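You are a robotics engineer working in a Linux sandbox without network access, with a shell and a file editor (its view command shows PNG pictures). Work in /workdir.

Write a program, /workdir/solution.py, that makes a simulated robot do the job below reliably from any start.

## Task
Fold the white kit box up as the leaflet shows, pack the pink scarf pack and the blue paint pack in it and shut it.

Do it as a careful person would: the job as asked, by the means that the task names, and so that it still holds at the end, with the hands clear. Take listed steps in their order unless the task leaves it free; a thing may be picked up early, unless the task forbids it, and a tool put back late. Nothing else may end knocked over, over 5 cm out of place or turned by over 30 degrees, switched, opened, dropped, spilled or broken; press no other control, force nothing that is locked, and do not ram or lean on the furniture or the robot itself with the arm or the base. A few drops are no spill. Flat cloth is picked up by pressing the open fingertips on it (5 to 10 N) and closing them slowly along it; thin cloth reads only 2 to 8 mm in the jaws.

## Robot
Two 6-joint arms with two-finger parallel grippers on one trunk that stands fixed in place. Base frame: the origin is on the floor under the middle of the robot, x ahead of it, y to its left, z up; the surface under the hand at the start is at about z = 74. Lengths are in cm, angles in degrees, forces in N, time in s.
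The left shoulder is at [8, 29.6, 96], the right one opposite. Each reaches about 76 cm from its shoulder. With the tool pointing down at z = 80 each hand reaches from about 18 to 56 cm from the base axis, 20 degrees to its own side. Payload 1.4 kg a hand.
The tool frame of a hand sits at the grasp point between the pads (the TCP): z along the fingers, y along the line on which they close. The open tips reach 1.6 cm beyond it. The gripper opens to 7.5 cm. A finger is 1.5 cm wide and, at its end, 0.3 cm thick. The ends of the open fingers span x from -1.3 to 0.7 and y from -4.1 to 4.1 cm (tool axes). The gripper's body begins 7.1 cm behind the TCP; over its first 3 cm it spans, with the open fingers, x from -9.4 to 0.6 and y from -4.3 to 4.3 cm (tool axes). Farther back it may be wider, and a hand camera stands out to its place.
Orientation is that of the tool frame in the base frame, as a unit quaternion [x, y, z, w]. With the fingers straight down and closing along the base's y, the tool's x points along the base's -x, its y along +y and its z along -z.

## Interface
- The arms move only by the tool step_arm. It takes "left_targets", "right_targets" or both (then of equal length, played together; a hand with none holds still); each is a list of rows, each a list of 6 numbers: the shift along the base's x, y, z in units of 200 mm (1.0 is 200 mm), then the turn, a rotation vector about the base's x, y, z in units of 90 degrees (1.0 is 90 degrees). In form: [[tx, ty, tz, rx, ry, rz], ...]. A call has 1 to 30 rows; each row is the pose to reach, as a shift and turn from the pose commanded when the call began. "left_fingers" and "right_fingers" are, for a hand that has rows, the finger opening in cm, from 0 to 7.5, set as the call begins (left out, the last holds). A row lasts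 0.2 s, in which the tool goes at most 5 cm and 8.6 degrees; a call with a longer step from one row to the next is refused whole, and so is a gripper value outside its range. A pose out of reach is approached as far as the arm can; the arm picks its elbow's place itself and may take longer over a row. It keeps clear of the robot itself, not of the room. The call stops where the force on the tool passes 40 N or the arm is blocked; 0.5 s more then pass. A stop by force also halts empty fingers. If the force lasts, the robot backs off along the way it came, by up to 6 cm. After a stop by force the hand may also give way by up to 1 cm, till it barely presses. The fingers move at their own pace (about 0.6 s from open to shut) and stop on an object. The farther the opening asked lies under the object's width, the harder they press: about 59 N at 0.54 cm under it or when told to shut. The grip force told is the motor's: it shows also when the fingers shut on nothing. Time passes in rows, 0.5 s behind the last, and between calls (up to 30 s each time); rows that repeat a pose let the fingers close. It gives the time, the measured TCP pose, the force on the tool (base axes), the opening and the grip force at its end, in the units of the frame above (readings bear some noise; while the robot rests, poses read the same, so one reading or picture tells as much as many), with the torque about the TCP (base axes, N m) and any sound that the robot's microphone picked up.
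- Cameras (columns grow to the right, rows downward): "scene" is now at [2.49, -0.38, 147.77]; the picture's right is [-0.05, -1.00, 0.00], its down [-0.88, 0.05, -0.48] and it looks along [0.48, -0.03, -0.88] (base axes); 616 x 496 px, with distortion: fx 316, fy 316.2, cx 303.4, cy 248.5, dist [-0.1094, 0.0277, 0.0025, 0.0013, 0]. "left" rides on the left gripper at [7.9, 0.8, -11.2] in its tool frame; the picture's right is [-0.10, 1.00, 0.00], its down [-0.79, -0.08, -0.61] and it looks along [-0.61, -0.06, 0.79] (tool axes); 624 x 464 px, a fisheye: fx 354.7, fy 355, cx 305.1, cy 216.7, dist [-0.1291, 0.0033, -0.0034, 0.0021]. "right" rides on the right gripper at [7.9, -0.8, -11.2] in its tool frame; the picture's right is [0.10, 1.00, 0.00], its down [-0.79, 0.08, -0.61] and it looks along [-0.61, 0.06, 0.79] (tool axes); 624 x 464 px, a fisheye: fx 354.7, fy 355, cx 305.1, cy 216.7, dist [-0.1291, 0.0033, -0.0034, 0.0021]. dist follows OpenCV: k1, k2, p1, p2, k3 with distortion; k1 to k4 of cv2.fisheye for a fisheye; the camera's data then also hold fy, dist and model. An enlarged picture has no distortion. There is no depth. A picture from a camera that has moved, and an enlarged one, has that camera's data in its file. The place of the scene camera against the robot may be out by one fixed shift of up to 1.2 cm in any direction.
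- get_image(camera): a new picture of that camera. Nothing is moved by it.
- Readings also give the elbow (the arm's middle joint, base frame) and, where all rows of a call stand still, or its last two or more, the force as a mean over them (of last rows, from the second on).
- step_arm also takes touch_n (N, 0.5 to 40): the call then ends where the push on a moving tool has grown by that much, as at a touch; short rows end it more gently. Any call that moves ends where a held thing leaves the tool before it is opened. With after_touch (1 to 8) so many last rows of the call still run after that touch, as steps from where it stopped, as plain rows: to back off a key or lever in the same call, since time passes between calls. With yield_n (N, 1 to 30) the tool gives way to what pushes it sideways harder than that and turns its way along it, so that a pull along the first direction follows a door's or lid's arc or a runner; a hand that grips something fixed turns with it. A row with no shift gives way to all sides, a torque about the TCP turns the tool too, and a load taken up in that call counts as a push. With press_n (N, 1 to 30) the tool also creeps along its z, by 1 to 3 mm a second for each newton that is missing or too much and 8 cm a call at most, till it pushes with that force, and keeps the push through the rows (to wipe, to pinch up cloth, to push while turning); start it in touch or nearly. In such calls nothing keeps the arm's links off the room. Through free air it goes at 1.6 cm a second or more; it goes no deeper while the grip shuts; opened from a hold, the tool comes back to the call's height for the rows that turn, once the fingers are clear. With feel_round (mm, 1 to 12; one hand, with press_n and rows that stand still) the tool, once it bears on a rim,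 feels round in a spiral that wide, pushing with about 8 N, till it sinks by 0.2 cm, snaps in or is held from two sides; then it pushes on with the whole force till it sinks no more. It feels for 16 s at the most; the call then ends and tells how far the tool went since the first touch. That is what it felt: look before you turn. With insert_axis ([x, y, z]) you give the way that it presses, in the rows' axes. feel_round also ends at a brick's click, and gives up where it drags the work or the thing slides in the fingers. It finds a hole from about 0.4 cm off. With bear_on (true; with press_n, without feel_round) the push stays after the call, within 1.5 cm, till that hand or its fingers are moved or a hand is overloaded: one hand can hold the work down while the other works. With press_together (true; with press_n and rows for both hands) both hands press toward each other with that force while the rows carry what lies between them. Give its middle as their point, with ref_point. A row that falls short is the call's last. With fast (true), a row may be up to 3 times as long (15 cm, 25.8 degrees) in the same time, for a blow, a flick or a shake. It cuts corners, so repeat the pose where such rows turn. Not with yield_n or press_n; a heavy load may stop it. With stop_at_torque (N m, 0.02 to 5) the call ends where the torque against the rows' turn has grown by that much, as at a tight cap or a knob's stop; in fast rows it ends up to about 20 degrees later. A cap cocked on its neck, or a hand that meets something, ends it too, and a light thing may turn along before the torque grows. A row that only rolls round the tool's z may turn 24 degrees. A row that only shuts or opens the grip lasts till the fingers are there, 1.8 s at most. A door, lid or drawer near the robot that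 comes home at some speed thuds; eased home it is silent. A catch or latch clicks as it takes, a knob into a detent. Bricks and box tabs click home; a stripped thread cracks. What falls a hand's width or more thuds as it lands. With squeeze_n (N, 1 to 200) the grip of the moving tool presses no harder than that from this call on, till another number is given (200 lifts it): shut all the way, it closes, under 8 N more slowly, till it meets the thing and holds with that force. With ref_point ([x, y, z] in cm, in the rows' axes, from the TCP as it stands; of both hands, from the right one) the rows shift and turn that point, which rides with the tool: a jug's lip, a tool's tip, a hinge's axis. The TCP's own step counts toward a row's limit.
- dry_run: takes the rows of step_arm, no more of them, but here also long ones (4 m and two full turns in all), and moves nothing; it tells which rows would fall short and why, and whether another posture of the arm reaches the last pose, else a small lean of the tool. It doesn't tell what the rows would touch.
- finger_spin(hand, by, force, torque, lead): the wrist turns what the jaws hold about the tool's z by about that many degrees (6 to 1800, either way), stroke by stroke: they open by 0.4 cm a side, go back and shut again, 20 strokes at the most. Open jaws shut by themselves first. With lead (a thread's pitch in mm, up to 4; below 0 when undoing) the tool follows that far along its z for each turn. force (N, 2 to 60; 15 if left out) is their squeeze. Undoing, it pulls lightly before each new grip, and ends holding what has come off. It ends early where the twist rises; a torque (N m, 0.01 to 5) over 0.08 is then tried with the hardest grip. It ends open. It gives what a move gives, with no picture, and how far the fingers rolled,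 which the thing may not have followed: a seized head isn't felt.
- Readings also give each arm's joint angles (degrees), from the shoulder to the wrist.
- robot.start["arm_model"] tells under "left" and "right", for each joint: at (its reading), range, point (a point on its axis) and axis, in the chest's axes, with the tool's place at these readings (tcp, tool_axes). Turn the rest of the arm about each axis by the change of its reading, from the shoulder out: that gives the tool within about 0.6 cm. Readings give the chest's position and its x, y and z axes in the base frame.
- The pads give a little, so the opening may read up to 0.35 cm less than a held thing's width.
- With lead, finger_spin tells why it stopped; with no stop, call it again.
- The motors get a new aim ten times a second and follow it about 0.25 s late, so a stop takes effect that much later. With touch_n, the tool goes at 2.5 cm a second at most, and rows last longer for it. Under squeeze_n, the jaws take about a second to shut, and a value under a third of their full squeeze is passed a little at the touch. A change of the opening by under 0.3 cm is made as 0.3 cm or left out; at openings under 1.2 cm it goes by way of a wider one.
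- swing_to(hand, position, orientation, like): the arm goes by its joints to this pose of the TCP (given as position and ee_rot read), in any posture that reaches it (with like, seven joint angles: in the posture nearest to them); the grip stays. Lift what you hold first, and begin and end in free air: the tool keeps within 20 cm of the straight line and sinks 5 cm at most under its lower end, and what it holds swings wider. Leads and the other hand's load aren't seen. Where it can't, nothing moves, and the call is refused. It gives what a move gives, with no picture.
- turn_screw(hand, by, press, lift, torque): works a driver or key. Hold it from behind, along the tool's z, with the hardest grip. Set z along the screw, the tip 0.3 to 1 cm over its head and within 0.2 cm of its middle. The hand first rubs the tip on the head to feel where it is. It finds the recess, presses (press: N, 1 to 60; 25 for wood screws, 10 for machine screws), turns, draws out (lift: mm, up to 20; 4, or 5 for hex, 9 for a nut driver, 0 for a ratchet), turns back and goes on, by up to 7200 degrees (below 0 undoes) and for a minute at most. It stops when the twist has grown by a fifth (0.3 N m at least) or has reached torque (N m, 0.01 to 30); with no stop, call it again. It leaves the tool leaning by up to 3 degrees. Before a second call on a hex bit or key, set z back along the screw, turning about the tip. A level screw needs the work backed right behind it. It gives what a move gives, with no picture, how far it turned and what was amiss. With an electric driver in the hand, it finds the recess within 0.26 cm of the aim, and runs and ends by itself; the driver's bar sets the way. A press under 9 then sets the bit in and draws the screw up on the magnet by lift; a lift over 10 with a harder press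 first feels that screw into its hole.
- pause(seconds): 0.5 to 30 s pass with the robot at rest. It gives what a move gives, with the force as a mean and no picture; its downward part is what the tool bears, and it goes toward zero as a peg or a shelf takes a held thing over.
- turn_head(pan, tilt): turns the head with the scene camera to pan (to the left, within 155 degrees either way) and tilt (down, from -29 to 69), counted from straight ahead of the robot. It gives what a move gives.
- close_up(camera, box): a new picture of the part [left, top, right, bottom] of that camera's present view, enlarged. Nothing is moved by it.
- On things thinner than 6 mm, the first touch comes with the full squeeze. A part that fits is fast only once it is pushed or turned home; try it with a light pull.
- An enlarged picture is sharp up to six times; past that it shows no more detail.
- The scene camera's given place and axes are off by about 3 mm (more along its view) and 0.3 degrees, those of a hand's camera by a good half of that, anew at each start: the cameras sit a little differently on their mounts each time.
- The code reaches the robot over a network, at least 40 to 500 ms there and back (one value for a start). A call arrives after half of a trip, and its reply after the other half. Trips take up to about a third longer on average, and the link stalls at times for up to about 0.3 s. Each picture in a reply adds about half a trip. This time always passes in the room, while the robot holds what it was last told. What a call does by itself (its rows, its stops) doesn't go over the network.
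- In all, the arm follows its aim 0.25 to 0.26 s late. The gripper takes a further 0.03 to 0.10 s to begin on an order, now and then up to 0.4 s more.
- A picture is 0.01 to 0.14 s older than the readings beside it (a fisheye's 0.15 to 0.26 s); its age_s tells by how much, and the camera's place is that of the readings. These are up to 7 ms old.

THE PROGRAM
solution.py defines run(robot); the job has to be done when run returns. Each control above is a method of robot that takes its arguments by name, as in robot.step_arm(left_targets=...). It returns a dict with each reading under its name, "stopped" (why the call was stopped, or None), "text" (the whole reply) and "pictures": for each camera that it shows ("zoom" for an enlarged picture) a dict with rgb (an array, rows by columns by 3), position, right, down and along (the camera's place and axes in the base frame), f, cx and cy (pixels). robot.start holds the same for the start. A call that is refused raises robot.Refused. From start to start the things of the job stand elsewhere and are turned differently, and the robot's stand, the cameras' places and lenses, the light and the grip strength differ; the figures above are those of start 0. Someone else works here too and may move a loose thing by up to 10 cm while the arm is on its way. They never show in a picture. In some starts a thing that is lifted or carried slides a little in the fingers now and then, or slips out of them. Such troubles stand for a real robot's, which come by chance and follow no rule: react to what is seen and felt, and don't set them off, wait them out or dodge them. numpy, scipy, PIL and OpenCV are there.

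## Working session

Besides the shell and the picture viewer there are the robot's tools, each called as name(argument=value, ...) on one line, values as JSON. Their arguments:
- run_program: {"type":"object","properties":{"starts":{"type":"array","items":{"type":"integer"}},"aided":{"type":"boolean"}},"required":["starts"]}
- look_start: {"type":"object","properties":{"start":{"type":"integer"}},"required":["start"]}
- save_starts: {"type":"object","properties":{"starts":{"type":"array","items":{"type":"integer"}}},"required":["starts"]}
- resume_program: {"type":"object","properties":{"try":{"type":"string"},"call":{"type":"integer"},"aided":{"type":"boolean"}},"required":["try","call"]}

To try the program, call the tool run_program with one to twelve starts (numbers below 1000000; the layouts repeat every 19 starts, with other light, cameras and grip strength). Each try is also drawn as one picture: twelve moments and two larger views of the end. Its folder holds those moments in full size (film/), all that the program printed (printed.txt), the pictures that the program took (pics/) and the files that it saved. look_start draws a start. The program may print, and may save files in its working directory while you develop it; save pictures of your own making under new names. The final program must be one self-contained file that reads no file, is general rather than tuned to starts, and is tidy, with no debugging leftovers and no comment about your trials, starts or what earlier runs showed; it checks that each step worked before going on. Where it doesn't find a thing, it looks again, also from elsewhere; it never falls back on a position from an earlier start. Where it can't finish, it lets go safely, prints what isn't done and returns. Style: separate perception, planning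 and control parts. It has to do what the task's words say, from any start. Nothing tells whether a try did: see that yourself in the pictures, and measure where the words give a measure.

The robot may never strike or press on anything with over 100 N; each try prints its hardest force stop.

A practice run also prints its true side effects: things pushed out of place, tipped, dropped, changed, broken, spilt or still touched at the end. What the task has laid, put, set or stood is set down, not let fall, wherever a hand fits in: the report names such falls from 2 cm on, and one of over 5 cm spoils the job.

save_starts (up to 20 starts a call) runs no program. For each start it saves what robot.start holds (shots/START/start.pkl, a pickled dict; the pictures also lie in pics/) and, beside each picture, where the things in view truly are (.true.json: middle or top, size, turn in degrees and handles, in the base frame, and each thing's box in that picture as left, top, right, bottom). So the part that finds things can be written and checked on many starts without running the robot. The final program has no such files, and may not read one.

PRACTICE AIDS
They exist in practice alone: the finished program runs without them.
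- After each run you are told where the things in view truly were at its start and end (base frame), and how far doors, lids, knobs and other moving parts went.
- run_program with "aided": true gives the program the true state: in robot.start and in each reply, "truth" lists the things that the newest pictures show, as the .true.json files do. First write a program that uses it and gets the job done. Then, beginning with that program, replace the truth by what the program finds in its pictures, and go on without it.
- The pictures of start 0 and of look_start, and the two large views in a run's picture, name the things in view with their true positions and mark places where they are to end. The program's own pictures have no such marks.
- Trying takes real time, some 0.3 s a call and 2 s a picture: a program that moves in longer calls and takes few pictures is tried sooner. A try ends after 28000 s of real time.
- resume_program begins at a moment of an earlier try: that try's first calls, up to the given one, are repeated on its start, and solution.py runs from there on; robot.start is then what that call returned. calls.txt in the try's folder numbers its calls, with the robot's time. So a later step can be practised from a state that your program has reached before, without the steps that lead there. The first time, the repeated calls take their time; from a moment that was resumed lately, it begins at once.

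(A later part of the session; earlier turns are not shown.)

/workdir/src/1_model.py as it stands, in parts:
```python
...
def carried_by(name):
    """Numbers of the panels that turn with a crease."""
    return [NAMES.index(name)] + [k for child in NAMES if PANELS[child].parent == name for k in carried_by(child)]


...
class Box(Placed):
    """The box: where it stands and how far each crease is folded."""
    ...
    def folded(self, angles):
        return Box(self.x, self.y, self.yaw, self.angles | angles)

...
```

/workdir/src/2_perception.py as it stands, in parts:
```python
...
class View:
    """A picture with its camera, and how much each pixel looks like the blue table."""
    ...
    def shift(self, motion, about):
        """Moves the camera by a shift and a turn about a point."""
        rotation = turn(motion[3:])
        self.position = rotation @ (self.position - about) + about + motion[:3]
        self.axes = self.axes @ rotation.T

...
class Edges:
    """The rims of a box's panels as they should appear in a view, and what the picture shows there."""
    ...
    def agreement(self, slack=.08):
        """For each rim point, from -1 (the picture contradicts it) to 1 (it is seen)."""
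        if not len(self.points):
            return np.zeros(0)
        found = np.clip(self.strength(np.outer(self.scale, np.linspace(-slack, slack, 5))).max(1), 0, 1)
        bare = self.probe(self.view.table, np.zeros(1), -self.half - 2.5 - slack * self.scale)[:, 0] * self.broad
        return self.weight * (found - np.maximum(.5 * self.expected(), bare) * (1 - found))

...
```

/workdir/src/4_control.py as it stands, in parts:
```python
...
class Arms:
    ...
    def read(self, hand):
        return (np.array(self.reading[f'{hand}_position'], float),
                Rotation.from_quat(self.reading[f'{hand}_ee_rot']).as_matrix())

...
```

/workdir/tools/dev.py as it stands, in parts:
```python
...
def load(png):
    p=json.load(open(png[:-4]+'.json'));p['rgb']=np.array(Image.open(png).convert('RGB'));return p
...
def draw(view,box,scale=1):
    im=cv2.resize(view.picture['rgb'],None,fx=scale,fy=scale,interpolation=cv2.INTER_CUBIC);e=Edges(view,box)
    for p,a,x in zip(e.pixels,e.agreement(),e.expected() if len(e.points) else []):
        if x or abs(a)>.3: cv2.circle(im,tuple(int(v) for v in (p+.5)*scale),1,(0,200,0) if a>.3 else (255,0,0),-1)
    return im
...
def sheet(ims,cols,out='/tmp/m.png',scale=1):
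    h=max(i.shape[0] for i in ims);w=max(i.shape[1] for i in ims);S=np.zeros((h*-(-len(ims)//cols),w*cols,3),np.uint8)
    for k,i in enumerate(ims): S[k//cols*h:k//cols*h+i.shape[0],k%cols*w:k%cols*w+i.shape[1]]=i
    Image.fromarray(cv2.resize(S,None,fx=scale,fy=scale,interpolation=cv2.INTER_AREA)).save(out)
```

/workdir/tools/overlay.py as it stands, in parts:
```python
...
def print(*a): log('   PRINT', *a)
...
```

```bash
        return Pose(on_lid(wall, lid, 11, -.35) + v * Y, leaning(28, flip, pitch), force * rising(90 - wall - lid))

    def key_poses(self, box, flip, pitch, v):
        wall, lid = box['back wall'], box['lid']
        return ([self.hook(flip, pitch, v, wall, lid, 12, depth, 2) for depth in (-6, 3.2)]
                + [self.hook(flip, pitch, v, 44, 14, 28, 4.2)]
                + [self.push(flip, pitch, v, *angles) for angles in ((68, 24), (90, 30), (90, 63), (90, 79), (90, 90))])

    def fork_poses(self, fork):
        return ([raised(fork.clamp(), 5)] + [fork.clamp()] * 4
                + [fork.ramp(45), fork.ramp(17), drawn_back(fork.ramp(24), 7)])

    def folds(self, box):
        return {'back wall': 89, 'lid': 92, 'flap': 88}

    def perform(self, eyes, way):
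        box, fork, stance = eyes.scene.box, way.helper.fork, (way.flip, way.pitch, way.v)
        guide, hand = Hand(eyes, way.helper.hand, box), Hand(eyes, way.hand, box)

        def together(lid, force, pose, opening=None, **options):
            eyes.arms.move({hand.name: [self.push(*stance, 90, lid, force)], guide.name: [pose]}, {guide.name: opening},
                           box, swing=4, **options)

        wall, lid = box['back wall'], box['lid']
        fork.take(guide)
        hand.approach(self.hook(*stance, wall, lid, 12, -6, 2), 0)
        hand.go(self.hook(*stance, wall, lid, 12, 3.2, 2), step=2.5)
        hand.go(self.hook(*stance, wall, lid, 20, 3.2), step=1)
        hand.go([self.hook(*stance, wall + (44 - wall) * k, lid + (14 - lid) * k, 20 + 8 * k, 3.2 + k)
                 for k in (.25, .5, .75, 1)], step=1.5)
        hand.go([self.push(*stance, *angles, 1.3) for angles in self.SWING], step=1.5)
        guide.go(fork.clamp(), 1.5, wait=2)
        guide.go([fork.ramp(lean, -X) for lean in (10, 25)], fork.opening(25), step=1.5, swing=5)
        guide.go(fork.ramp(45, -X), fork.opening(45), step=1.5, swing=5)
        hand.go([self.push(*stance, 90, lid, 2) for lid in (40, 50, 62)], step=1.5)
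        for lid, force, lean in ((63, 2, 30), (65, 2, 15), (72, 4, 17), (79, 4, 24)):
            together(lid, force, fork.ramp(lean, -3 * X), fork.opening(lean), step=1, wait=1, squeeze_n=10)
        together(84, 5, drawn_back(fork.ramp(24), 2.5), step=.5)
        guide.go(drawn_back(fork.ramp(24), 7))
        hand.go(self.push(*stance, 90, 90, 10), step=1)
        hand.dwell()
        hand.go([self.push(*stance, 90, 90), raised(self.push(*stance, 90, 90), 6)], step=1)


# ------------------------------------------------------------------------------ sliding the box

class Slide(Step):
    """Slides the box to a place where the hands reach what comes next."""

    def __str__(self):
        return 'slide the box'

    def ways(self, scene, box):
        grips = []
        for (side, sign), u, yaw, pitch in itertools.product(SIDES.items(), (-4, 0, 4), (0, 180), (-15, 0, 15, 30)):
            lean = rot(X, sign * (box[f'{side} side'] - 90))
            if box[f'{side} side'] > 60:
                grips.append((Pose(np.array([u, sign * HALF_WIDTH, CARD / 2]) + 2.8 * lean[:, 2], lean @ down(yaw, pitch)),
                              .2 * abs(pitch) + .4 * abs(u), 3.5))
        if scene.locked:
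            grips += [(Fork(flip, pitch, v).clamp(), .2 * abs(pitch) + .4 * abs(v), 3.5)
                      for flip, pitch, v in itertools.product((1, -1), (-15, 0, 15, 30), (-3, 0, 3))]
        ways = [Way(hand, [pose, raised(pose, 5)], cost, opening=opening) for pose, cost, opening in grips for hand in SIGN]
        if not scene.packed:
            presses = [Way(hand, [pose, raised(pose, 7)], 12 + .3 * abs(pitch), pose.point, 7.4)
                       for hand, u, yaw, pitch in itertools.product(SIGN, (-4, 0), range(0, 360, 30), (0, 15))
                       for pose in [Pose(np.array([u, 0, CARD]), down(yaw, pitch))]]
            ways += [way for way in spare_box(presses, box) if way.cost < 17]
        return ways

    def way_to(self, scene, grips, place, least):
        """The best of these grips that can be kept all the way to the place."""
        box = scene.box
        path = np.linspace([box.x, box.y, box.yaw], place, 7)
        for grip, ease in zip(grips, scene.rate(grips, path).min(0)):
            tcp, axes = stacked([in_world(box.at(*stop), grip.poses[0]) for stop in path])
            if (ease >= least and abs(np.diff(scene.joints(grip.hand, tcp, axes), axis=0)).max() < 60
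                    and hand_gap(tcp + axes @ TIP, axes, grip.opening, scene.loose_points()).min() > 1):
                grip.path = path
                return grip
        return None

    def perform(self, eyes, way):
        scene, grip, pressed = eyes.scene, way.poses[0], way.opening > 7
        hand, stops = Hand(eyes, way.hand, scene.box), [scene.box.at(*stop) for stop in way.path]
        hand.approach(way.poses[1], way.opening)
        hand.go(grip, step=2)
        if pressed:
            hand.go(pushing(grip, -8 * Z), step=1)
            drag = 2.5 * unit(stops[-1].world(grip.point) - stops[0].world(grip.point))
            path = [pushing(in_world(stop, grip), drag - 8 * Z) for stop in stops]
        else:
            hand.grip(0, 40, 6)
            hand.expect_grip(.1, 1.4)
            path = [in_world(stop, raised(grip, .2)) for stop in stops]
        hand.frame = scene.box = stops[-1]
        eyes.arms.move({way.hand: path}, step=1.5, swing=3)
        hand.go(grip, step=1)
        hand.grip(way.opening)
        hand.go(way.poses[1])


# ====================================================================================== the job

def due_steps(progress):
    """The steps that may be done next, in the leaflet's order; none when the box is packed and shut."""
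    box = progress.box

    def first_of(*stages):
        return next((steps for steps in stages if steps), [])

    def stand(name, least, beyond):
        return [] if box[name] >= least else [Lift(name) if box[name] < 26 else Overfold(name, beyond)]

    def ears(end, least):
        names = [f'{side} {end} ear' for side in SIDES]
        return [FoldEar(name, 114 if box[name] < 45 else 150) for name in names if box[name] < least]

    def wing(name):
        return stand(name, 55, 32) or [FoldAstride(name)] * int(box[name] < 83)

    if not progress.locked:
        if box['front wall'] + curl(box) > 245:
            return [LockFront()]
        if box['front wall'] > 22:
            return [RollFront()]
        return first_of([step for side in SIDES for step in stand(f'{side} side', 77, 54)],
                        ears('front', 45) + ears('back', 84),
                        [Lift('inner wall')] * int(curl(box) < 23),
                        ears('front', 84), [RaiseFront()])
    if box['back wall'] > 83 and box['back wall'] + box['lid'] > 174:
        return []
    if on_lid(box['back wall'], box['lid'], LID)[2] > 3.5 and len(progress.packed) == len(PACK_SIZES):
        return [ShutLid()]
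    return first_of(ears('back', 84), [PutPack(name) for name in PACK_SIZES if name not in progress.packed],
                    stand('flap', 52, 32) + wing('right wing') + wing('left wing'), [RaiseLid()])


class Job:
    """Looks, chooses the next step, does it and looks again, till the box is shut."""
    TRIES = 9

    def __init__(self, robot):
        self.robot, self.scene = robot, Scene()
        self.arms = Arms(robot, self.scene)
        self.eyes = Eyes(self.arms)
        self.tries, self.last = Counter(), None

    def progress(self):
        return Progress(self.scene.box, self.scene.locked, frozenset(self.scene.packed))

    def agenda(self, step):
        """This step and those that should follow, each with the box as it should be by then."""
        progress, agenda = self.progress(), []
        while step and len(agenda) < 12:
            agenda.append((step, progress.box))
            progress = step.outcome(progress)
            step = next(iter(due_steps(progress)), None)
        return agenda

    def plan(self, steps):
        """One of these steps with a way of doing it, or else a slide of the box that allows one."""
        scene, slide = self.scene, Slide()
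        options = [(GOOD, False), (GOOD, True), (FAIR, False), (FAIR, True)]
        if isinstance(self.last, Slide):
            options[1:3] = options[2:0:-1]
        for (least, sliding), step in itertools.product(options, steps):
            way = scene.better_place(self.agenda(step), slide, least) if sliding else scene.choose(step, scene.box, least)
            if way:
                return slide if sliding else step, way
        raise Trouble(f'no way was found to {steps[0]}')

    def clear_hands(self):
        """Takes both hands off the work, the higher one first."""
        hands = sorted(SIGN, key=lambda hand: -self.arms.pose(hand).point[2])
        for hand in hands * 2:
            try:
                self.arms.withdraw(hand)
            except (Retry, self.robot.Refused):
                continue
        return all(self.arms.parked.values())

    def prepare(self):
        for hand in SIGN:
            self.arms.park(hand)
        self.eyes.survey()
        for hand in SIGN:
            for _ in range(3):
                before = self.scene.box
                calibrated = self.eyes.calibrate(hand)
                self.eyes.look(before)
                if calibrated and norm(self.scene.box.rim() - before.rim()).max() < .5:
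                    break
            else:
                raise Trouble(f'the {hand} arm could not be calibrated')

    def attempt(self, step, way):
        """Does a step and measures what came of it."""
        scene, folds = self.scene, {}
        try:
            step.perform(self.eyes, way)
            folds = step.outcome(self.progress()).box.angles
            for hand in SIGN:
                self.arms.park(hand)
        except (Retry, self.robot.Refused) as reason:
            print(f'{step}: {reason}; looking again')
            if not self.clear_hands():
                raise Trouble('the hands could not be drawn back') from reason
        if isinstance(step, LockFront) and self.arms.heard.count('click') >= 2:
            scene.locked = True
            self.eyes.look(scene.box.folded(LOCKED))
        else:
            self.eyes.look(scene.box.folded(folds), step.doubts(scene.box))

    def finish(self):
        while True:
            steps = due_steps(self.progress())
            if not steps:
                return
            if steps[0].pack or (self.last and self.last.pack):
                self.eyes.look_at_packs()
                steps = due_steps(self.progress())
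            step, way = self.plan(steps)
            self.tries[str(step)] += 1
            if self.tries[str(step)] > self.TRIES * (1 + isinstance(step, Slide)):
                raise Trouble(f'could not {step}')
            self.attempt(step, way)
            self.last = step


def run(robot):
    job = Job(robot)
    try:
        job.prepare()
        job.finish()
        print('The box is folded, packed and shut.')
    except (Trouble, Retry, robot.Refused) as trouble:
        job.clear_hands()
        left = [str(step) for step, _ in job.agenda(due_steps(job.progress())[0])] if job.scene.box else ['the whole job']
        print(f'Stopped: {trouble}. Not done: {", ".join(left)}.')
EOF
python3 - <<'EOF'
def sub(path, old, new):
    s=open(path).read()
    assert s.count(old)==1, (path, old, s.count(old))
    open(path,'w').write(s.replace(old,new))
m='/workdir/src/1_model.py'
sub(m,'from collections import namedtuple','from collections import Counter, namedtuple')
sub(m,'''def carried_by(name):''','''LOCKED = {'front wall': 90, 'wall top': 90, 'inner wall': 90, 'right front ear': 90, 'left front ear': 90}
FRONT_EARS = [NAMES.index(f'{side} front ear') for side in SIDES]


def carried_by(name):''')
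sub(m,"PLANES = [half_planes(panel.outline) for panel in PANELS.values()]\n\n\n","PLANES = [half_planes(panel.outline) for panel in PANELS.values()]\n")
sub(m,'''PACK_SIZES = {''','''def curl(box):
    """How far the inner wall is turned against the front wall."""
    return box['wall top'] + box['inner wall']


PACK_SIZES = {''')
sub(m,'''class Leaflet(Placed):''','''def packs_apart(pack, other):
    return outside(half_planes(other.corners()[:, :2]), pack.rim()).min() > .3


def well_packed(pack, slack):
    """Whether a pack, given in the box's frame, leaves room for the flap, the wings and the back wall."""
    u, v, _ = pack.corners().T
    return u.min() > -7.4 - slack and u.max() < 6.3 + slack and abs(v).max() < 7.2 + slack


class Leaflet(Placed):''')
p='/workdir/src/2_perception.py'
s=open(p).read();a=s.index('def scan_creases(');b=s.index('# ------------------------------------------------------------------------- things on the table')
sub(p,s[a:b],'''def angles_of(name):
    return [{name: angle} for angle in range(0, 125, 2)]


def front_angles(walls, curls):
    """Sets of angles of the front wall's three creases; the upper two share a curl as they do when bent."""
    return [{'front wall': wall, 'wall top': min(.7 * both, 90), 'inner wall': both - min(.7 * both, 90)}
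            for wall, both in itertools.product(walls, curls)]


def scan_creases(view, box, candidates, margin=0.):
    """The box with the best supported of these sets of angles, if that beats its own by the margin."""
    panels = sorted({k for name in candidates[0] for k in carried_by(name)})
    boxes = [box] + [box.folded(angles) for angles in candidates]
    scores = np.array([Edges(view, other, panels).agreement(.12).sum() for other in boxes])
    scores[0] += margin
    return boxes[scores.argmax()]


''')
c='/workdir/src/4_control.py'
sub(c,'''    def search_box(self, box, yaws):
        """Seeks a box folded like this one all over the table."""''','''    def search_box(self, box, yaws, panels=None):
        """Seeks a box folded like this one all over the table, judging by these panels."""''')
sub(c,'''        fits = [fit_box(top.view, place, reaches=(2, 1.5, 1, .6)) for place in search_box(top, table, box, yaws)]
        shares = [match(top.view, fit) for fit in fits]''','''        fits = [fit_box(top.view, place, (), (2, 1.5, 1, .6), panels) for place in search_box(top, table, box, yaws)]
        shares = [match(top.view, fit, panels) for fit in fits]''')
EOF
cat > tools/overlay.py <<'EOF'


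# ---- development overlay
import pickle, time, traceback, base64
np.set_printoptions(precision=2, suppress=True, linewidth=200)
LOG = []
def log(*a):
    LOG.append(' '.join(str(x) for x in a))
    open('log.txt', 'a').write(LOG[-1] + '\n')
TRUE = {}
def tname(n): return n.replace('white kit box ', '').replace('lid flap', 'flap').replace('lid wing', 'wing')
def short(n): return ''.join(w[0] for w in n.split()).upper()
def fmt(x, n=1): return '(' + ' '.join(f'{v:.{n}f}' for v in x) + ')'
def note(reply):
    for t in reply.get('truth') or []:
        TRUE[tname(t['name'])] = dict(t, call=DEV['n'])
DEV = dict(n=0, t=time.time(), old={}, job=None, trace=False)
_call = Arms.call
def call(self, control, **k):
    r = _call(self, control, **k); DEV['n'] += 1; note(r)
    if r.get('stopped'): log(f"   [{DEV['n']}] STOP", r['stopped'][:70])
    for l in r['text'].splitlines():
        if l.startswith('heard') or 'out of reach' in l: log(f"   [{DEV['n']}] !!", l[:100])
    if control == 'step_arm' and DEV['trace'] and self.scene.box:
        for h in SIGN:
            if h + '_targets' in k and len(k[h + '_targets']) < 20:
                b = self.scene.box; p = self.pose(h); q = self.joints(h); qc = inverse(h, *DEV['cmd'][h]) if 'cmd' in DEV else q
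                w = self.opening(h); t = [b.local(p.point + s * w / 2 * p.axes[:, 1]) for s in (-1, 1)]
                A = {n: v['now'] for n, v in sorted(TRUE.items()) if 'now' in v}
                ch = {n: v for n, v in A.items() if abs(v - DEV['old'].get(n, 0)) > 1.5}; DEV['old'].update(ch)
                tb = TRUE.get('white kit box')
                log(f"      [{DEV['n']}] {h[0]}", fmt(t[0]) + fmt(t[1]) if w > .6 else fmt((t[0] + t[1]) / 2) + f'w{w:.2f}',
                    'F', fmt(np.array(r[h + '_contact_force']) @ b.axes, 0),
                    'box ' + fmt(b.local(np.array(tb['centre']))) + f" {wrap(tb['yaw'] - 90 - b.yaw):.0f}" if tb else '',
                    ' '.join(f'{short(n)}={v:.0f}' for n, v in ch.items()))
    return r
Arms.call = call
def report(job, tag):
    b = job.scene.box; tb = TRUE.get('white kit box'); s = f"[{DEV['n']}] {time.time() - DEV['t']:.0f}s {tag}: at {fmt([b.x, b.y, b.yaw])}"
    if tb: s += f" err {fmt([b.x - tb['centre'][0], b.y - tb['centre'][1], wrap(b.yaw + 90 - tb['yaw'])])}"
    for n in NAMES[1:]:
        t = TRUE.get(n, {}).get('now'); key = 'rep' + n; old = DEV.get(key, (0, 0))
        if abs(b[n] - old[0]) > 2.5 or t is not None and (abs(t - old[1]) > 2.5 or abs(t - b[n]) > 6 and TRUE[n]['call'] > DEV['n'] - 2):
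            s += f" {short(n)}={b[n]:.0f}" + (f"/{t:.0f}" if t is not None else ''); DEV[key] = (b[n], t or 0)
    log(s)
def dump(job):
    s = job.scene; P = lambda p: (p.x, p.y, p.yaw)
    return dict(n=DEV['n'], box=(*P(s.box), s.box.angles), table=s.table, leaflet=s.leaflet and P(s.leaflet), locked=s.locked,
                packs={n: (*P(p), p.floor) for n, p in s.packs.items()}, packed={n: (*P(p), p.floor) for n, p in s.packed.items()},
                errors={h: vars(e) for h, e in s.errors.items()}, correction=job.eyes.correction, white=job.eyes.white,
                heard=job.arms.heard, tries=dict(job.tries), true=dict(TRUE))
def restore(job, d):
    s = job.scene; s.box = Box(*d['box']); s.table = d['table']; s.leaflet = d['leaflet'] and Leaflet(*d['leaflet']); s.locked = d['locked']
    s.packs = {n: Pack(n, *v) for n, v in d['packs'].items()}; s.packed = {n: Pack(n, *v) for n, v in d['packed'].items()}
    for h in SIGN: vars(s.errors[h]).update(d['errors'][h])
    job.eyes.correction, job.eyes.white, job.arms.heard = d['correction'], d['white'], d['heard']
    job.arms.parked = dict.fromkeys(SIGN, True); DEV['n'] = d['n']; TRUE.update(d['true'])
STATES = {}
def save(job):
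    STATES[DEV['n']] = pickle.loads(pickle.dumps(dump(job))); pickle.dump(STATES, open('states.pkl', 'wb'))
_attempt = Job.attempt
def attempt(self, step, way):
    save(self)
    if CONFIG.get('stop') and CONFIG['stop'] in str(step) or sum(self.tries.values()) > CONFIG.get('steps', 999): raise Trouble('dev stop')
    s = getattr(way, 'straddle', None)
    info = {k: v for k, v in vars(way).items() if k in ('flip', 'pitch', 'lead', 'v', 'grasp')}
    if s: info = dict(flip=s.flip, pitch=s.pitch, at=fmt(s.origin[:2]))
    if hasattr(way, 'path'): info = dict(to=fmt(way.path[-1]), grip=fmt(way.poses[0].point), w=way.opening)
    h = way.helper
    log(f"[{DEV['n']}] {time.time() - DEV['t']:.0f}s > {step} {way.hand} e{way.ease:.0f} c{way.cost:.0f}", ' '.join(f'{k}={v}' for k, v in info.items()),
        (f"| {vars(h.fork)}" if hasattr(h, 'fork') else f"| hold {fmt(h.poses[0].point[:2], 0)}") + f' e{h.ease:.0f} c{h.cost:.0f}' if h else '')
    DEV['trace'] = True
    try: _attempt(self, step, way)
    finally: DEV['trace'] = False
    report(self, '   =')
Job.attempt = attempt
_prepare = Job.prepare
def prepare(self):
    DEV['job'] = self
    if CONFIG.get('state'):
        restore(self, pickle.loads(base64.b64decode(CONFIG['state']))); self.eyes.whole()
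        if CONFIG.get('look'): self.eyes.look(self.scene.box)
    else: _prepare(self)
    report(self, 'prepared'); s = self.scene
    for n, p in [('leaflet', s.leaflet)] + list(s.packs.items()):
        t = next((v for k, v in TRUE.items() if n in k), None)
        log('  ', n, p and fmt([p.x, p.y, p.yaw]), t and (t.get('centre'), t.get('yaw')))
Job.prepare = prepare
_fit_arm = fit_arm
def fit_arm(hand, sightings):
    e, m = _fit_arm(hand, sightings)
    if len(sightings) > 7: log('   cal', hand, len(sightings), 'misfit', fmt(m), 'off', fmt(e.offset), 'shift', fmt(e.shift, 2))
    return e, m
def print(*a): log('   PRINT', *a)
_run = run
def run(robot):
    import builtins
    note(robot.start)
    try: _run(robot)
    except Exception: log(traceback.format_exc()[-1200:])
    if DEV['job'] and DEV['job'].scene.box: save(DEV['job'])
    builtins.print('\n'.join(l[:200] for l in LOG if not l.startswith('      '))[-CONFIG.get('tail', 600):])
EOF
cat > tools/build.py <<'EOF'
#!/usr/bin/env python3
"""build.py final | dev [key=value ...] [resume=TRY:CALL] [extra=file]"""
import sys,glob,pickle,base64,py_compile
text=''.join(open(f).read() for f in sorted(glob.glob('/workdir/src/[0-9]_*.py')))
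if sys.argv[1]=='dev':
    cfg={}
    for a in sys.argv[2:]:
        k,v=a.split('=',1);cfg[k]=int(v) if v.isdigit() else v
    if 'resume' in cfg:
        t,n=cfg.pop('resume').split(':');S=pickle.load(open(f'/workdir/runs/{t}/states.pkl','rb'))
        assert int(n) in S,list(S);cfg['state']=base64.b64encode(pickle.dumps(S[int(n)])).decode()
    extra=open(cfg.pop('extra')).read() if 'extra' in cfg else ''
    text+=f'\nCONFIG = {cfg!r}\n'+open('/workdir/tools/overlay.py').read()+extra
open('/workdir/solution.py','w').write(text);py_compile.compile('/workdir/solution.py',doraise=True)
EOF
chmod +x tools/build.py; tools/build.py dev steps=3 tail=2500 && python3 -c "
import solution" ; python3 -m pyflakes solution.py 2>/dev/null | head
```

```text
(no output)
```

run_program(starts=[16], aided=true)

```text
start 16: the program ran to its end; ended at 167 s after 107 calls; force stops 1, the hardest at 40 N; side effects: none; picture: runs/062_start16/film.png
truly, at the start (base frame, cm): white kit box middle [40.0, -0.3, 74.1], turned 141.0 degrees; pink scarf pack middle [65.1, -1.8, 75.0], turned 87.0 degrees; white kit box inside top [39.9, -0.4, 74.3], turned 141.0 degrees; blue paint pack middle [65.9, 16.3, 74.9], turned -165.0 degrees; white kit box back wall middle [33.3, -8.7, 74.1], turned to -0.0 degrees (shut 90.0, open 0.0); white kit box right front ear middle [38.0, 15.1, 74.1], turned to -0.0 degrees (shut 90.0, open 0.0); white kit box lid middle [26.9, -16.6, 74.1], turned to 0.0 degrees (shut 90.0, open 0.0); white kit box right back ear middle [24.6, -1.6, 74.1], turned to 0.0 degrees (shut 90.0, open 0.0); white kit box right side middle [31.2, 6.7, 74.1], turned to 0.0 degrees (shut 90.0, open 0.0); white kit box left back ear middle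 [42.0, -15.7, 74.1], turned to 0.0 degrees (shut 90.0, open 0.0); white kit box right lid wing middle [18.7, -10.5, 74.1], turned to 0.0 degrees (shut 90.0, open 0.0); white kit box left lid wing middle [34.6, -23.3, 74.1], turned to 0.0 degrees (shut 90.0, open 0.0); white kit box front wall middle [46.7, 8.0, 74.1], turned to -0.0 degrees (shut 90.0, open 0.0); white kit box wall top middle [48.5, 10.3, 74.1], turned to -0.0 degrees (shut 90.0, open 0.0); white kit box inner wall middle [50.3, 12.5, 74.1], turned to -0.0 degrees (shut 90.0, open 0.0); white kit box lid flap middle [20.8, -24.2, 74.1], turned to 0.0 degrees (shut 90.0, open 0.0)
truly, at the end (base frame, cm): white kit box middle [41.3, -1.1, 74.2], turned 141.0 degrees; pink scarf pack middle [65.1, -1.8, 75.0], turned 87.0 degrees; white kit box inside top [41.2, -1.3, 74.3], turned 141.0 degrees; blue paint pack middle [65.9, 16.3, 74.9], turned -165.0 degrees; kit box leaflet middle [49.0, -30.0, 87.3], turned -132.0 degrees; white kit box lid flap middle [22.0, -25.0, 74.2], turned to 0.0 degrees (shut 90.0, open 0.0); white kit box left lid wing middle [35.8, -24.0, 74.2], turned to 0.1 degrees (shut 90.0, open 0.0); white kit box lid middle [28.1, -17.4, 74.1], turned to 0.0 degrees (shut 90.0, open 0.0); white kit box left back ear middle [43.3, -16.5, 74.2], turned to 0.2 degrees (shut 90.0, open 0.0); white kit box right front ear middle [40.8, 13.1, 76.6], turned to -1.0 degrees (shut 90.0, open 0.0); white kit box right lid wing middle [20.0, -11.3, 74.2], turned to 0.0 degrees (shut 90.0, open 0.0); white kit box back wall middle [34.5, -9.5, 74.2], turned to -0.0 degrees (shut 90.0, open 0.0); white kit box right back ear middle [27.4, -3.6, 76.6], turned to -0.9 degrees (shut 90.0,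 open 0.0); white kit box right side middle [34.1, 4.7, 76.7], turned to 77.2 degrees (shut 90.0, open 0.0); desk fan plug middle [25.3, -79.0, 88.0], turned -135.0 degrees; white kit box inner wall middle [51.6, 11.7, 74.2], turned to -0.0 degrees (shut 90.0, open 0.0)
truly, parts that move: white kit box back wall turns from 90 (shut) to 0 (open) degrees: -0 at the start, -0 to 0.3 on the way, -0 at the end; white kit box right front ear turns from 90 (shut) to 0 (open) degrees: -0 at the start, -4.7 to -0 on the way, -1 at the end; white kit box lid turns from 90 (shut) to 0 (open) degrees: 0 at the start, -0.3 to 0 on the way, 0 at the end; white kit box right back ear turns from 90 (shut) to 0 (open) degrees: 0 at the start, -4.9 to 0.2 on the way, -0.9 at the end; white kit box right side turns from 90 (shut) to 0 (open) degrees: 0 at the start, 0 to 138 on the way, 77.2 at the end; white kit box left back ear turns from 90 (shut) to 0 (open) degrees: 0 at the start, 0 to 0.2 on the way, 0.2 at the end; white kit box right lid wing turns from 90 (shut) to 0 (open) degrees: 0 at the start, 0 to 0 on the way, 0 at the end; white kit box left lid wing turns from 90 (shut) to 0 (open) degrees: 0 at the start, 0 to 0.1 on the way, 0.1 at the end
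   cal left 14 misfit (1.9 1.6 1.0 1.4 0.9 1.2 0.9 1.8 3.2 1.8 2.2 2.0 1.9 3.4) off (-0.6 -0.2 -0.1 -0.5 -1.6 2.5) shift (0.34 -0.23 -0.25)
   cal right 14 misfit (3.2 1.3 1.6 1.1 1.5 1.0 1.1 1.9 3.2 1.6 4.9 4.0 1.6 2.4) off (0.3 -0.4 0.9 -0.6 0.1 1.4) shift (0.85 -0.29 -0.36)
[71] 85s prepared: at (40.0 -0.5 51.2) err (-0.0 -0.2 0.2)
   leaflet (41.8 -23.4 -42.8) ([49.0, -30.0, 87.3], -132.0)
   blue paint pack (65.9 16.0 13.9) ([65.9, 16.3, 74.9], -165.0)
   pink scarf pack (65.0 -2.0 83.8) ([65.1, -1.8, 75.0], 87.0)
[71] 85s > lift the right side right e14 c0 flip=1 pitch=0 at=(0.0 8.7) 
[81] 96s    =: at (39.8 -0.3 51.3) err (0.0 -0.2 0.3) BW=-3/0 L=3/-0 RS=4/7
[81] 96s > lift the right side right e13 c0 flip=1 pitch=0 at=(0.0 8.7) 
   [88] STOP stopped in row 1 (right hand): the force on the tool passed its limit 
   PRINT lift the right side: stopped in row 1 (right hand): the force on the tool passed its limit at 40 N (the readings are from after the stop); the commanded pose is now the measured one; looking 
[94] 108s    =: at (40.1 -0.6 51.1) err (0.1 -0.3 0.1) RS=26/28
[94] 108s > fold the right side up right e14 c3 flip=1 pitch=5 at=(0.0 8.7) 
[107] 125s    =: at (41.3 -1.3 51.1) err (-0.0 -0.2 0.1) RS=73/77 RFE=4/-1
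   PRINT Stopped: dev stop. Not done: fold the right side up, lift the left side, fold the left side up, fold the right front ear in, fold the left front ear in, fold the right back ear in, fold the r
```

```bash
cd /workdir && cat runs/062_start16/log.txt | cut -c1-170; ls runs/062_start16/pics | tail -20; ls runs/062_start16
```

```text
   cal left 14 misfit (1.9 1.6 1.0 1.4 0.9 1.2 0.9 1.8 3.2 1.8 2.2 2.0 1.9 3.4) off (-0.6 -0.2 -0.1 -0.5 -1.6 2.5) shift (0.34 -0.23 -0.25)
   cal right 14 misfit (3.2 1.3 1.6 1.1 1.5 1.0 1.1 1.9 3.2 1.6 4.9 4.0 1.6 2.4) off (0.3 -0.4 0.9 -0.6 0.1 1.4) shift (0.85 -0.29 -0.36)
[71] 85s prepared: at (40.0 -0.5 51.2) err (-0.0 -0.2 0.2)
   leaflet (41.8 -23.4 -42.8) ([49.0, -30.0, 87.3], -132.0)
   blue paint pack (65.9 16.0 13.9) ([65.9, 16.3, 74.9], -165.0)
   pink scarf pack (65.0 -2.0 83.8) ([65.1, -1.8, 75.0], 87.0)
[71] 85s > lift the right side right e14 c0 flip=1 pitch=0 at=(0.0 8.7) 
      [72] r (-0.2 7.1 7.1)(-0.2 14.6 7.2) F (-1 -1 1) box (0.2 0.1 0.1) -0 
      [75] r (-0.4 7.0 -0.2)(-0.4 14.5 -0.5) F (-3 0 16) box (0.2 0.1 0.1) -0 
      [76] r (-0.4 7.4 -0.2)(-0.4 13.9 -0.5) F (-1 2 16) box (0.2 0.4 0.1) -0 
      [77] r (-0.3 7.3 -0.2)(-0.3 9.8 2.4) F (-5 2 17) box (0.2 0.4 0.1) -0 RS=7
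      [78] r (-0.3 7.4 0.2)(-0.2 12.3 5.7) F (2 -1 4) box (0.2 0.4 0.1) -0 
      [79] r (-0.1 6.3 6.7)(-0.1 13.8 6.7) F (-4 -1 -2) box (0.2 0.4 0.1) -0 
      [80] r (-39.5 -16.7 22.5)(-33.7 -12.1 22.4) F (1 -4 2) box (0.2 0.4 0.1) -0 
[81] 96s    =: at (39.8 -0.3 51.3) err (0.0 -0.2 0.3) BW=-3/0 L=3/-0 RS=4/7
[81] 96s > lift the right side right e13 c0 flip=1 pitch=0 at=(0.0 8.7) 
      [82] r (-0.1 7.0 7.2)(-0.1 14.5 7.2) F (-1 -0 1) box (0.1 0.2 0.1) -0 
      [85] r (-0.3 7.0 -0.2)(-0.3 14.4 -0.5) F (3 2 17) box (0.1 0.2 0.1) -0 
      [86] r (-0.3 7.4 -0.2)(-0.4 13.8 -0.5) F (1 2 16) box (0.2 0.4 0.1) -0 
      [87] r (-0.2 7.4 -0.1)(-0.2 11.1 3.8) F (6 0 15) box (0.1 0.2 0.1) -0 RS=60
   [88] STOP stopped in row 1 (right hand): the force on the tool passed its limit 
      [88] r (-0.2 7.6 0.3)(-0.2 12.5 5.8) F (2 -0 2) box (0.1 -0.1 0.1) -0 RS=28
   PRINT lift the right side: stopped in row 1 (right hand): the force on the tool passed its limit at 40 N (the readings are from after the stop); the commanded pose is 
      [89] r (-0.1 7.7 0.3)(-0.1 11.9 4.9) F (8 -3 -1) box (0.1 -0.1 0.1) -0 
      [90] r (0.0 4.9 1.5)(-0.1 8.7 5.3) F (4 -1 -1) box (0.1 -0.1 0.1) -0 
      [91] r (0.9 4.1 4.6)(0.5 7.8 8.0) F (-7 3 -1) box (0.1 -0.1 0.1) -0 
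      [92] r (1.8 3.1 5.6)(1.2 7.0 8.8) F (-3 -0 -2) box (0.1 -0.1 0.1) -0 
      [93] r (-38.6 -16.9 21.2)(-34.7 -13.7 21.0) F (0 1 0) box (0.1 -0.1 0.1) -0 
[94] 108s    =: at (40.1 -0.6 51.1) err (0.1 -0.3 0.1) RS=26/28
[94] 108s > fold the right side up right e14 c3 flip=1 pitch=5 at=(0.0 8.7) 
      [95] r (0.0 7.4 6.0)(-0.1 13.2 5.8) F (-4 -1 0) box (0.1 0.3 0.1) -0 
      [98] r (0.0 7.5 -0.0)(-0.1 13.4 -0.3) F (2 -1 12) box (0.1 0.3 0.1) -0 
      [99] r (0.1 8.4 -0.0)(0.0 12.6 -0.2) F (7 2 10) box (0.1 -0.0 0.1) -0 RS=30
      [100] r (0.2 7.6 2.1)w0.34 F (-2 -0 4) box (0.3 -1.3 0.1) -0 RS=83
      [101] r (0.2 5.5 1.4)w0.36 F (-10 6 6) box (0.3 -1.3 0.1) -0 RBE=-2 RFE=-2 RS=138
      [103] r (0.2 7.5 2.1)w0.29 F (-5 -1 4) box (0.3 -1.3 0.1) -0 RS=86
      [104] r (0.2 6.2 2.3)(0.2 8.7 2.1) F (1 -0 -0) box (0.3 -1.3 0.2) -0 RS=77
      [105] r (-0.3 6.7 6.4)(-0.3 9.1 6.3) F (0 -1 -2) box (0.3 -1.3 0.2) -0 
      [106] r (-37.6 -16.1 21.2)(-35.7 -14.5 21.0) F (2 -4 2) box (0.3 -1.3 0.2) -0 
[107] 125s    =: at (41.3 -1.3 51.1) err (-0.0 -0.2 0.1) RS=73/77 RFE=4/-1
   PRINT Stopped: dev stop. Not done: fold the right side up, lift the left side, fold the left side up, fold the right front ear in, fold the left front ear in, fold the
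087_zoom.json
087_zoom.png
089_zoom.json
089_zoom.png
090_right.json
090_right.png
099_zoom.json
099_zoom.png
102_zoom.json
102_zoom.png
103_right.json
103_right.png
114_zoom.json
114_zoom.png
117_zoom.json
117_zoom.png
118_right.json
118_right.png
130_zoom.json
130_zoom.png
calls.txt
film
film.png
log.txt
pics
printed.txt
solution.py
states.pkl
```

View /workdir/runs/062_start16/film.png

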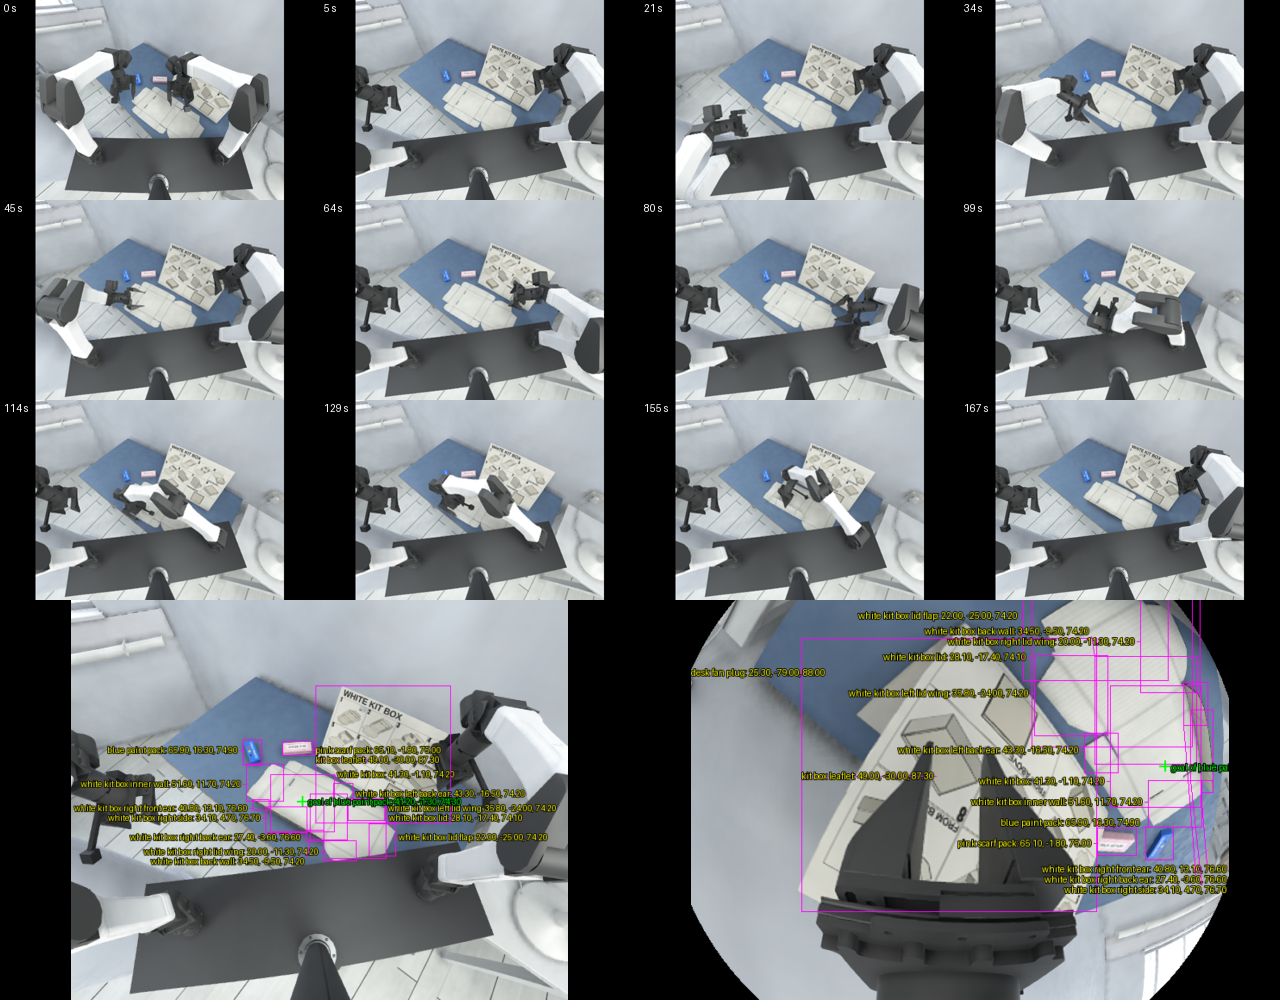

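```bash
cd /workdir && sed -n 84,96p runs/062_start16/calls.txt | cut -c1-400; grep -h "STOP" runs/0[0-6]*/printed.txt | cut -c1-330 | head -20
```

```text
84 129.7 s get_image
85 131.9 s step_arm
86 134.1 s step_arm
87 135.4 s step_arm
88 136.0 s step_arm
89 136.8 s step_arm
90 137.8 s step_arm
91 138.8 s step_arm
92 139.5 s step_arm
93 142.7 s step_arm
94 142.8 s close_up
95 147.0 s step_arm
96 147.0 s close_up
[4] STOP right p [ 43.89 -11.43  77.86] p-cmd [-0.02  0.11  3.36] rot [ 0.08 -0.33  0.05] F [ 5.   2.2 -1.9] w 0.0 stopped in row 5 (right hand): the force on the tool changed by as much as was asked; the commanded pose now lies on the row's line, as far along as the tool got stopped in row 5 (right hand): the force on the tool 
[8] STOP left p [33.75  1.48 79.44] p-cmd [-0.01  0.04  3.98] rot [-0.22  0.19  0.03] F [ 0.1 -1.  -0.2] w 7.5 stopped in row 2 (left hand): the force on the tool changed by as much as was asked; the commanded pose now lies on the row's line, as far along as the tool got stopped in row 2 (left hand): the force on the tool change
[25] STOP left p [34.67  0.48 78.29] p-cmd [-0.71  0.66  0.11] rot [ 0.22  0.59 -0.41] F [-0.5  0.1  0.5] w 7.5 stops so far: 1, the hardest at 40 N stopped in row 2 (left hand): the force on the tool passed its limit at 40 N (the readings are from after the 
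[11] STOP left p [36.26 -0.83 76.98] p-cmd [-4.23  3.73 -3.32] rot [ 9.26  9.24 -1.45] F [-4.5  4.5  0.1] w 7.5 left hand out of reach, approached as far as the arm can: row 3 (row 3: the arm would meet the other arm; shor
[12] STOP left p [36.26 -0.83 76.98] p-cmd [-4.36  3.93 -3.67] rot [ 9.82  9.51 -1.41] F [-4.7  4.2 -0.3] w 7.5 left hand out of reach, approached as far as the arm can: row 2 (row 2: the arm would meet the other arm; shor
[13] STOP left p [36.26 -0.83 76.98] p-cmd [-4.48  4.12 -4.02] rot [10.38  9.78 -1.37] F [-3.5  4.1  0. ] w 7.5 left hand out of reach, approached as far as the arm can: row 2 (row 2: the arm would meet the other arm; shor
[14] STOP left p [36.26 -0.83 76.98] p-cmd [-4.6   4.31 -4.38] rot [10.94 10.05 -1.32] F [-3.3  4.4  0.8] w 7.5 left hand out of reach, approached as far as the arm can: row 1 (row 1: the arm would meet the other arm; shor
[15] STOP left p [36.26 -0.83 76.98] p-cmd [-4.07  3.81 -4.17] rot [ 9.61  8.83 -1.21] F [-4.3  4.8  0.8] w 7.5 left hand out of reach, approached as far as the arm can: row 2 (row 2: the arm would meet the other arm; shor
[16] STOP left p [36.29 -0.82 76.99] p-cmd [-4.1   3.83 -4.51] rot [ 9.53  8.92 -1.27] F [-4.   4.6  0.1] w 7.5 left hand out of reach, approached as far as the arm can: row 2 (row 2: the arm would meet the other arm; shor
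[17] STOP left p [36.29 -0.82 76.99] p-cmd [-4.15  3.84 -4.81] rot [ 9.38  8.93 -1.32] F [-3.9  4.8  0.5] w 7.5 left hand out of reach, approached as far as the arm can: row 1 (row 1: the arm would meet the other arm; shor
[18] STOP left p [36.29 -0.82 76.99] p-cmd [-4.21  3.85 -5.07] rot [ 9.16  8.88 -1.36] F [-4.   4.4  0.6] w 7.5 left hand out of reach, approached as far as the arm can: row 2 (row 2: the arm would meet the other arm; shor
[19] STOP left p [36.29 -0.82 76.99] p-cmd [-4.3   3.87 -5.45] rot [ 8.5   8.54 -1.41] F [-4.1  4.1  1. ] w 7.5 left hand out of reach, approached as far as the arm can: row 2 (row 2: the arm would meet the other arm; shor
[20] STOP left p [36.29 -0.82 76.99] p-cmd [-4.36  3.88 -5.63] rot [ 7.57  7.91 -1.42] F [-3.9  4.5  0.3] w 7.5 left hand out of reach, approached as far as the arm can: row 2 (row 2: the arm would meet the other arm; shor
[40] STOP right p [33.03 -1.2  75.62] p-cmd [8.17 7.34 6.04] rot [ 12.73 -21.08   2.72] F [-1.6  0.1 21.1] w 5.46 right hand out of reach, approached as far as the arm can: row 4 (row 4: the arm would meet the robot's body; 
[41] STOP right p [33.03 -1.2  75.62] p-cmd [7.76 7.26 5.64] rot [  7.71 -25.92   4.97] F [-2.2  1.2 21.6] w 5.46 right hand out of reach, approached as far as the arm can: row 1 (row 1: the arm would meet the robot's body; 
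[42] STOP right p [32.66 -0.94 75.72] p-cmd [7.39 7.52 5.74] rot [  8.95 -24.9    5.08] F [-2.7  0.8 22.9] w 6.53 right hand out of reach, approached as far as the arm can: row 1 (row 1: the arm would meet the robot's body; 
[43] STOP right p [32.67 -0.94 75.72] p-cmd [-0.38 -0.6  -2.82] rot [0.15 2.07 1.39] F [-2.4  1.3 22.6] w 6.53 right hand out of reach, approached as far as the arm can: row 1 (row 1: the arm would meet the robot's body; 
[46] STOP right p [31.65 -2.81 75.93] p-cmd [-1.65 -2.12  2.95] rot [-7.16  3.98 -1.2 ] F [ 0.1 -0.6  2.6] w 6.54 stops so far: 1 stopped in row 4 (right hand): the arm was blocked (hand on something outside); the commanded pose is now the 
[22] STOP right p [35.6  -1.06 77.39] p-cmd [0.02 1.92 5.66] rot [ 1.4  -1.2  -2.16] F [1.1 0.6 0.8] w 6.22 stops so far: 1, the hardest at 40 N stopped in row 4 (right hand): the force on the tool passed its limit at 40 N (the readings are from after the
[16] STOP left p [23.7   1.09 86.19] p-cmd [0.57 4.44 1.46] rot [-0.16  0.78  5.91] F [-2.4  6.1 -1.9] w 0.0 left hand out of reach, approached as far as the arm can: row 10 (row 10: the arm would meet the other arm; sh
```

```bash
cd /workdir && cat > /tmp/v1.py <<'EOF'
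exec(open('/workdir/tools/dev.py').read())
run='runs/062_start16'
S=pickle.load(open(run+'/states.pkl','rb'));d=S[107]
box=Box(*d['box']);v=View(load(run+'/pics/130_zoom.png'),None,d['white']['scene']);v.shift(d['correction'],v.position)
print(d['correction'],v.picture['f'],v.picture['rgb'].shape)
im=draw(v,box,2)
sheet([im],1)
for a in range(66,90,2): print(a,Edges(v,box.folded({'right side':a}),carried_by('right side')).agreement(.12).sum().round(1),end=' | ')
EOF
python3 /tmp/v1.py
```

```text
[-0.    0.    0.24  0.12  0.07  0.  ] 848.2 (500, 616, 3)
66 -42.4 | 68 22.3 | 70 59.8 | 72 69.1 | 74 47.5 | 76 46.9 | 78 44.4 | 80 27.1 | 82 26.6 | 84 25.8 | 86 25.5 | 88 25.4 | 
```

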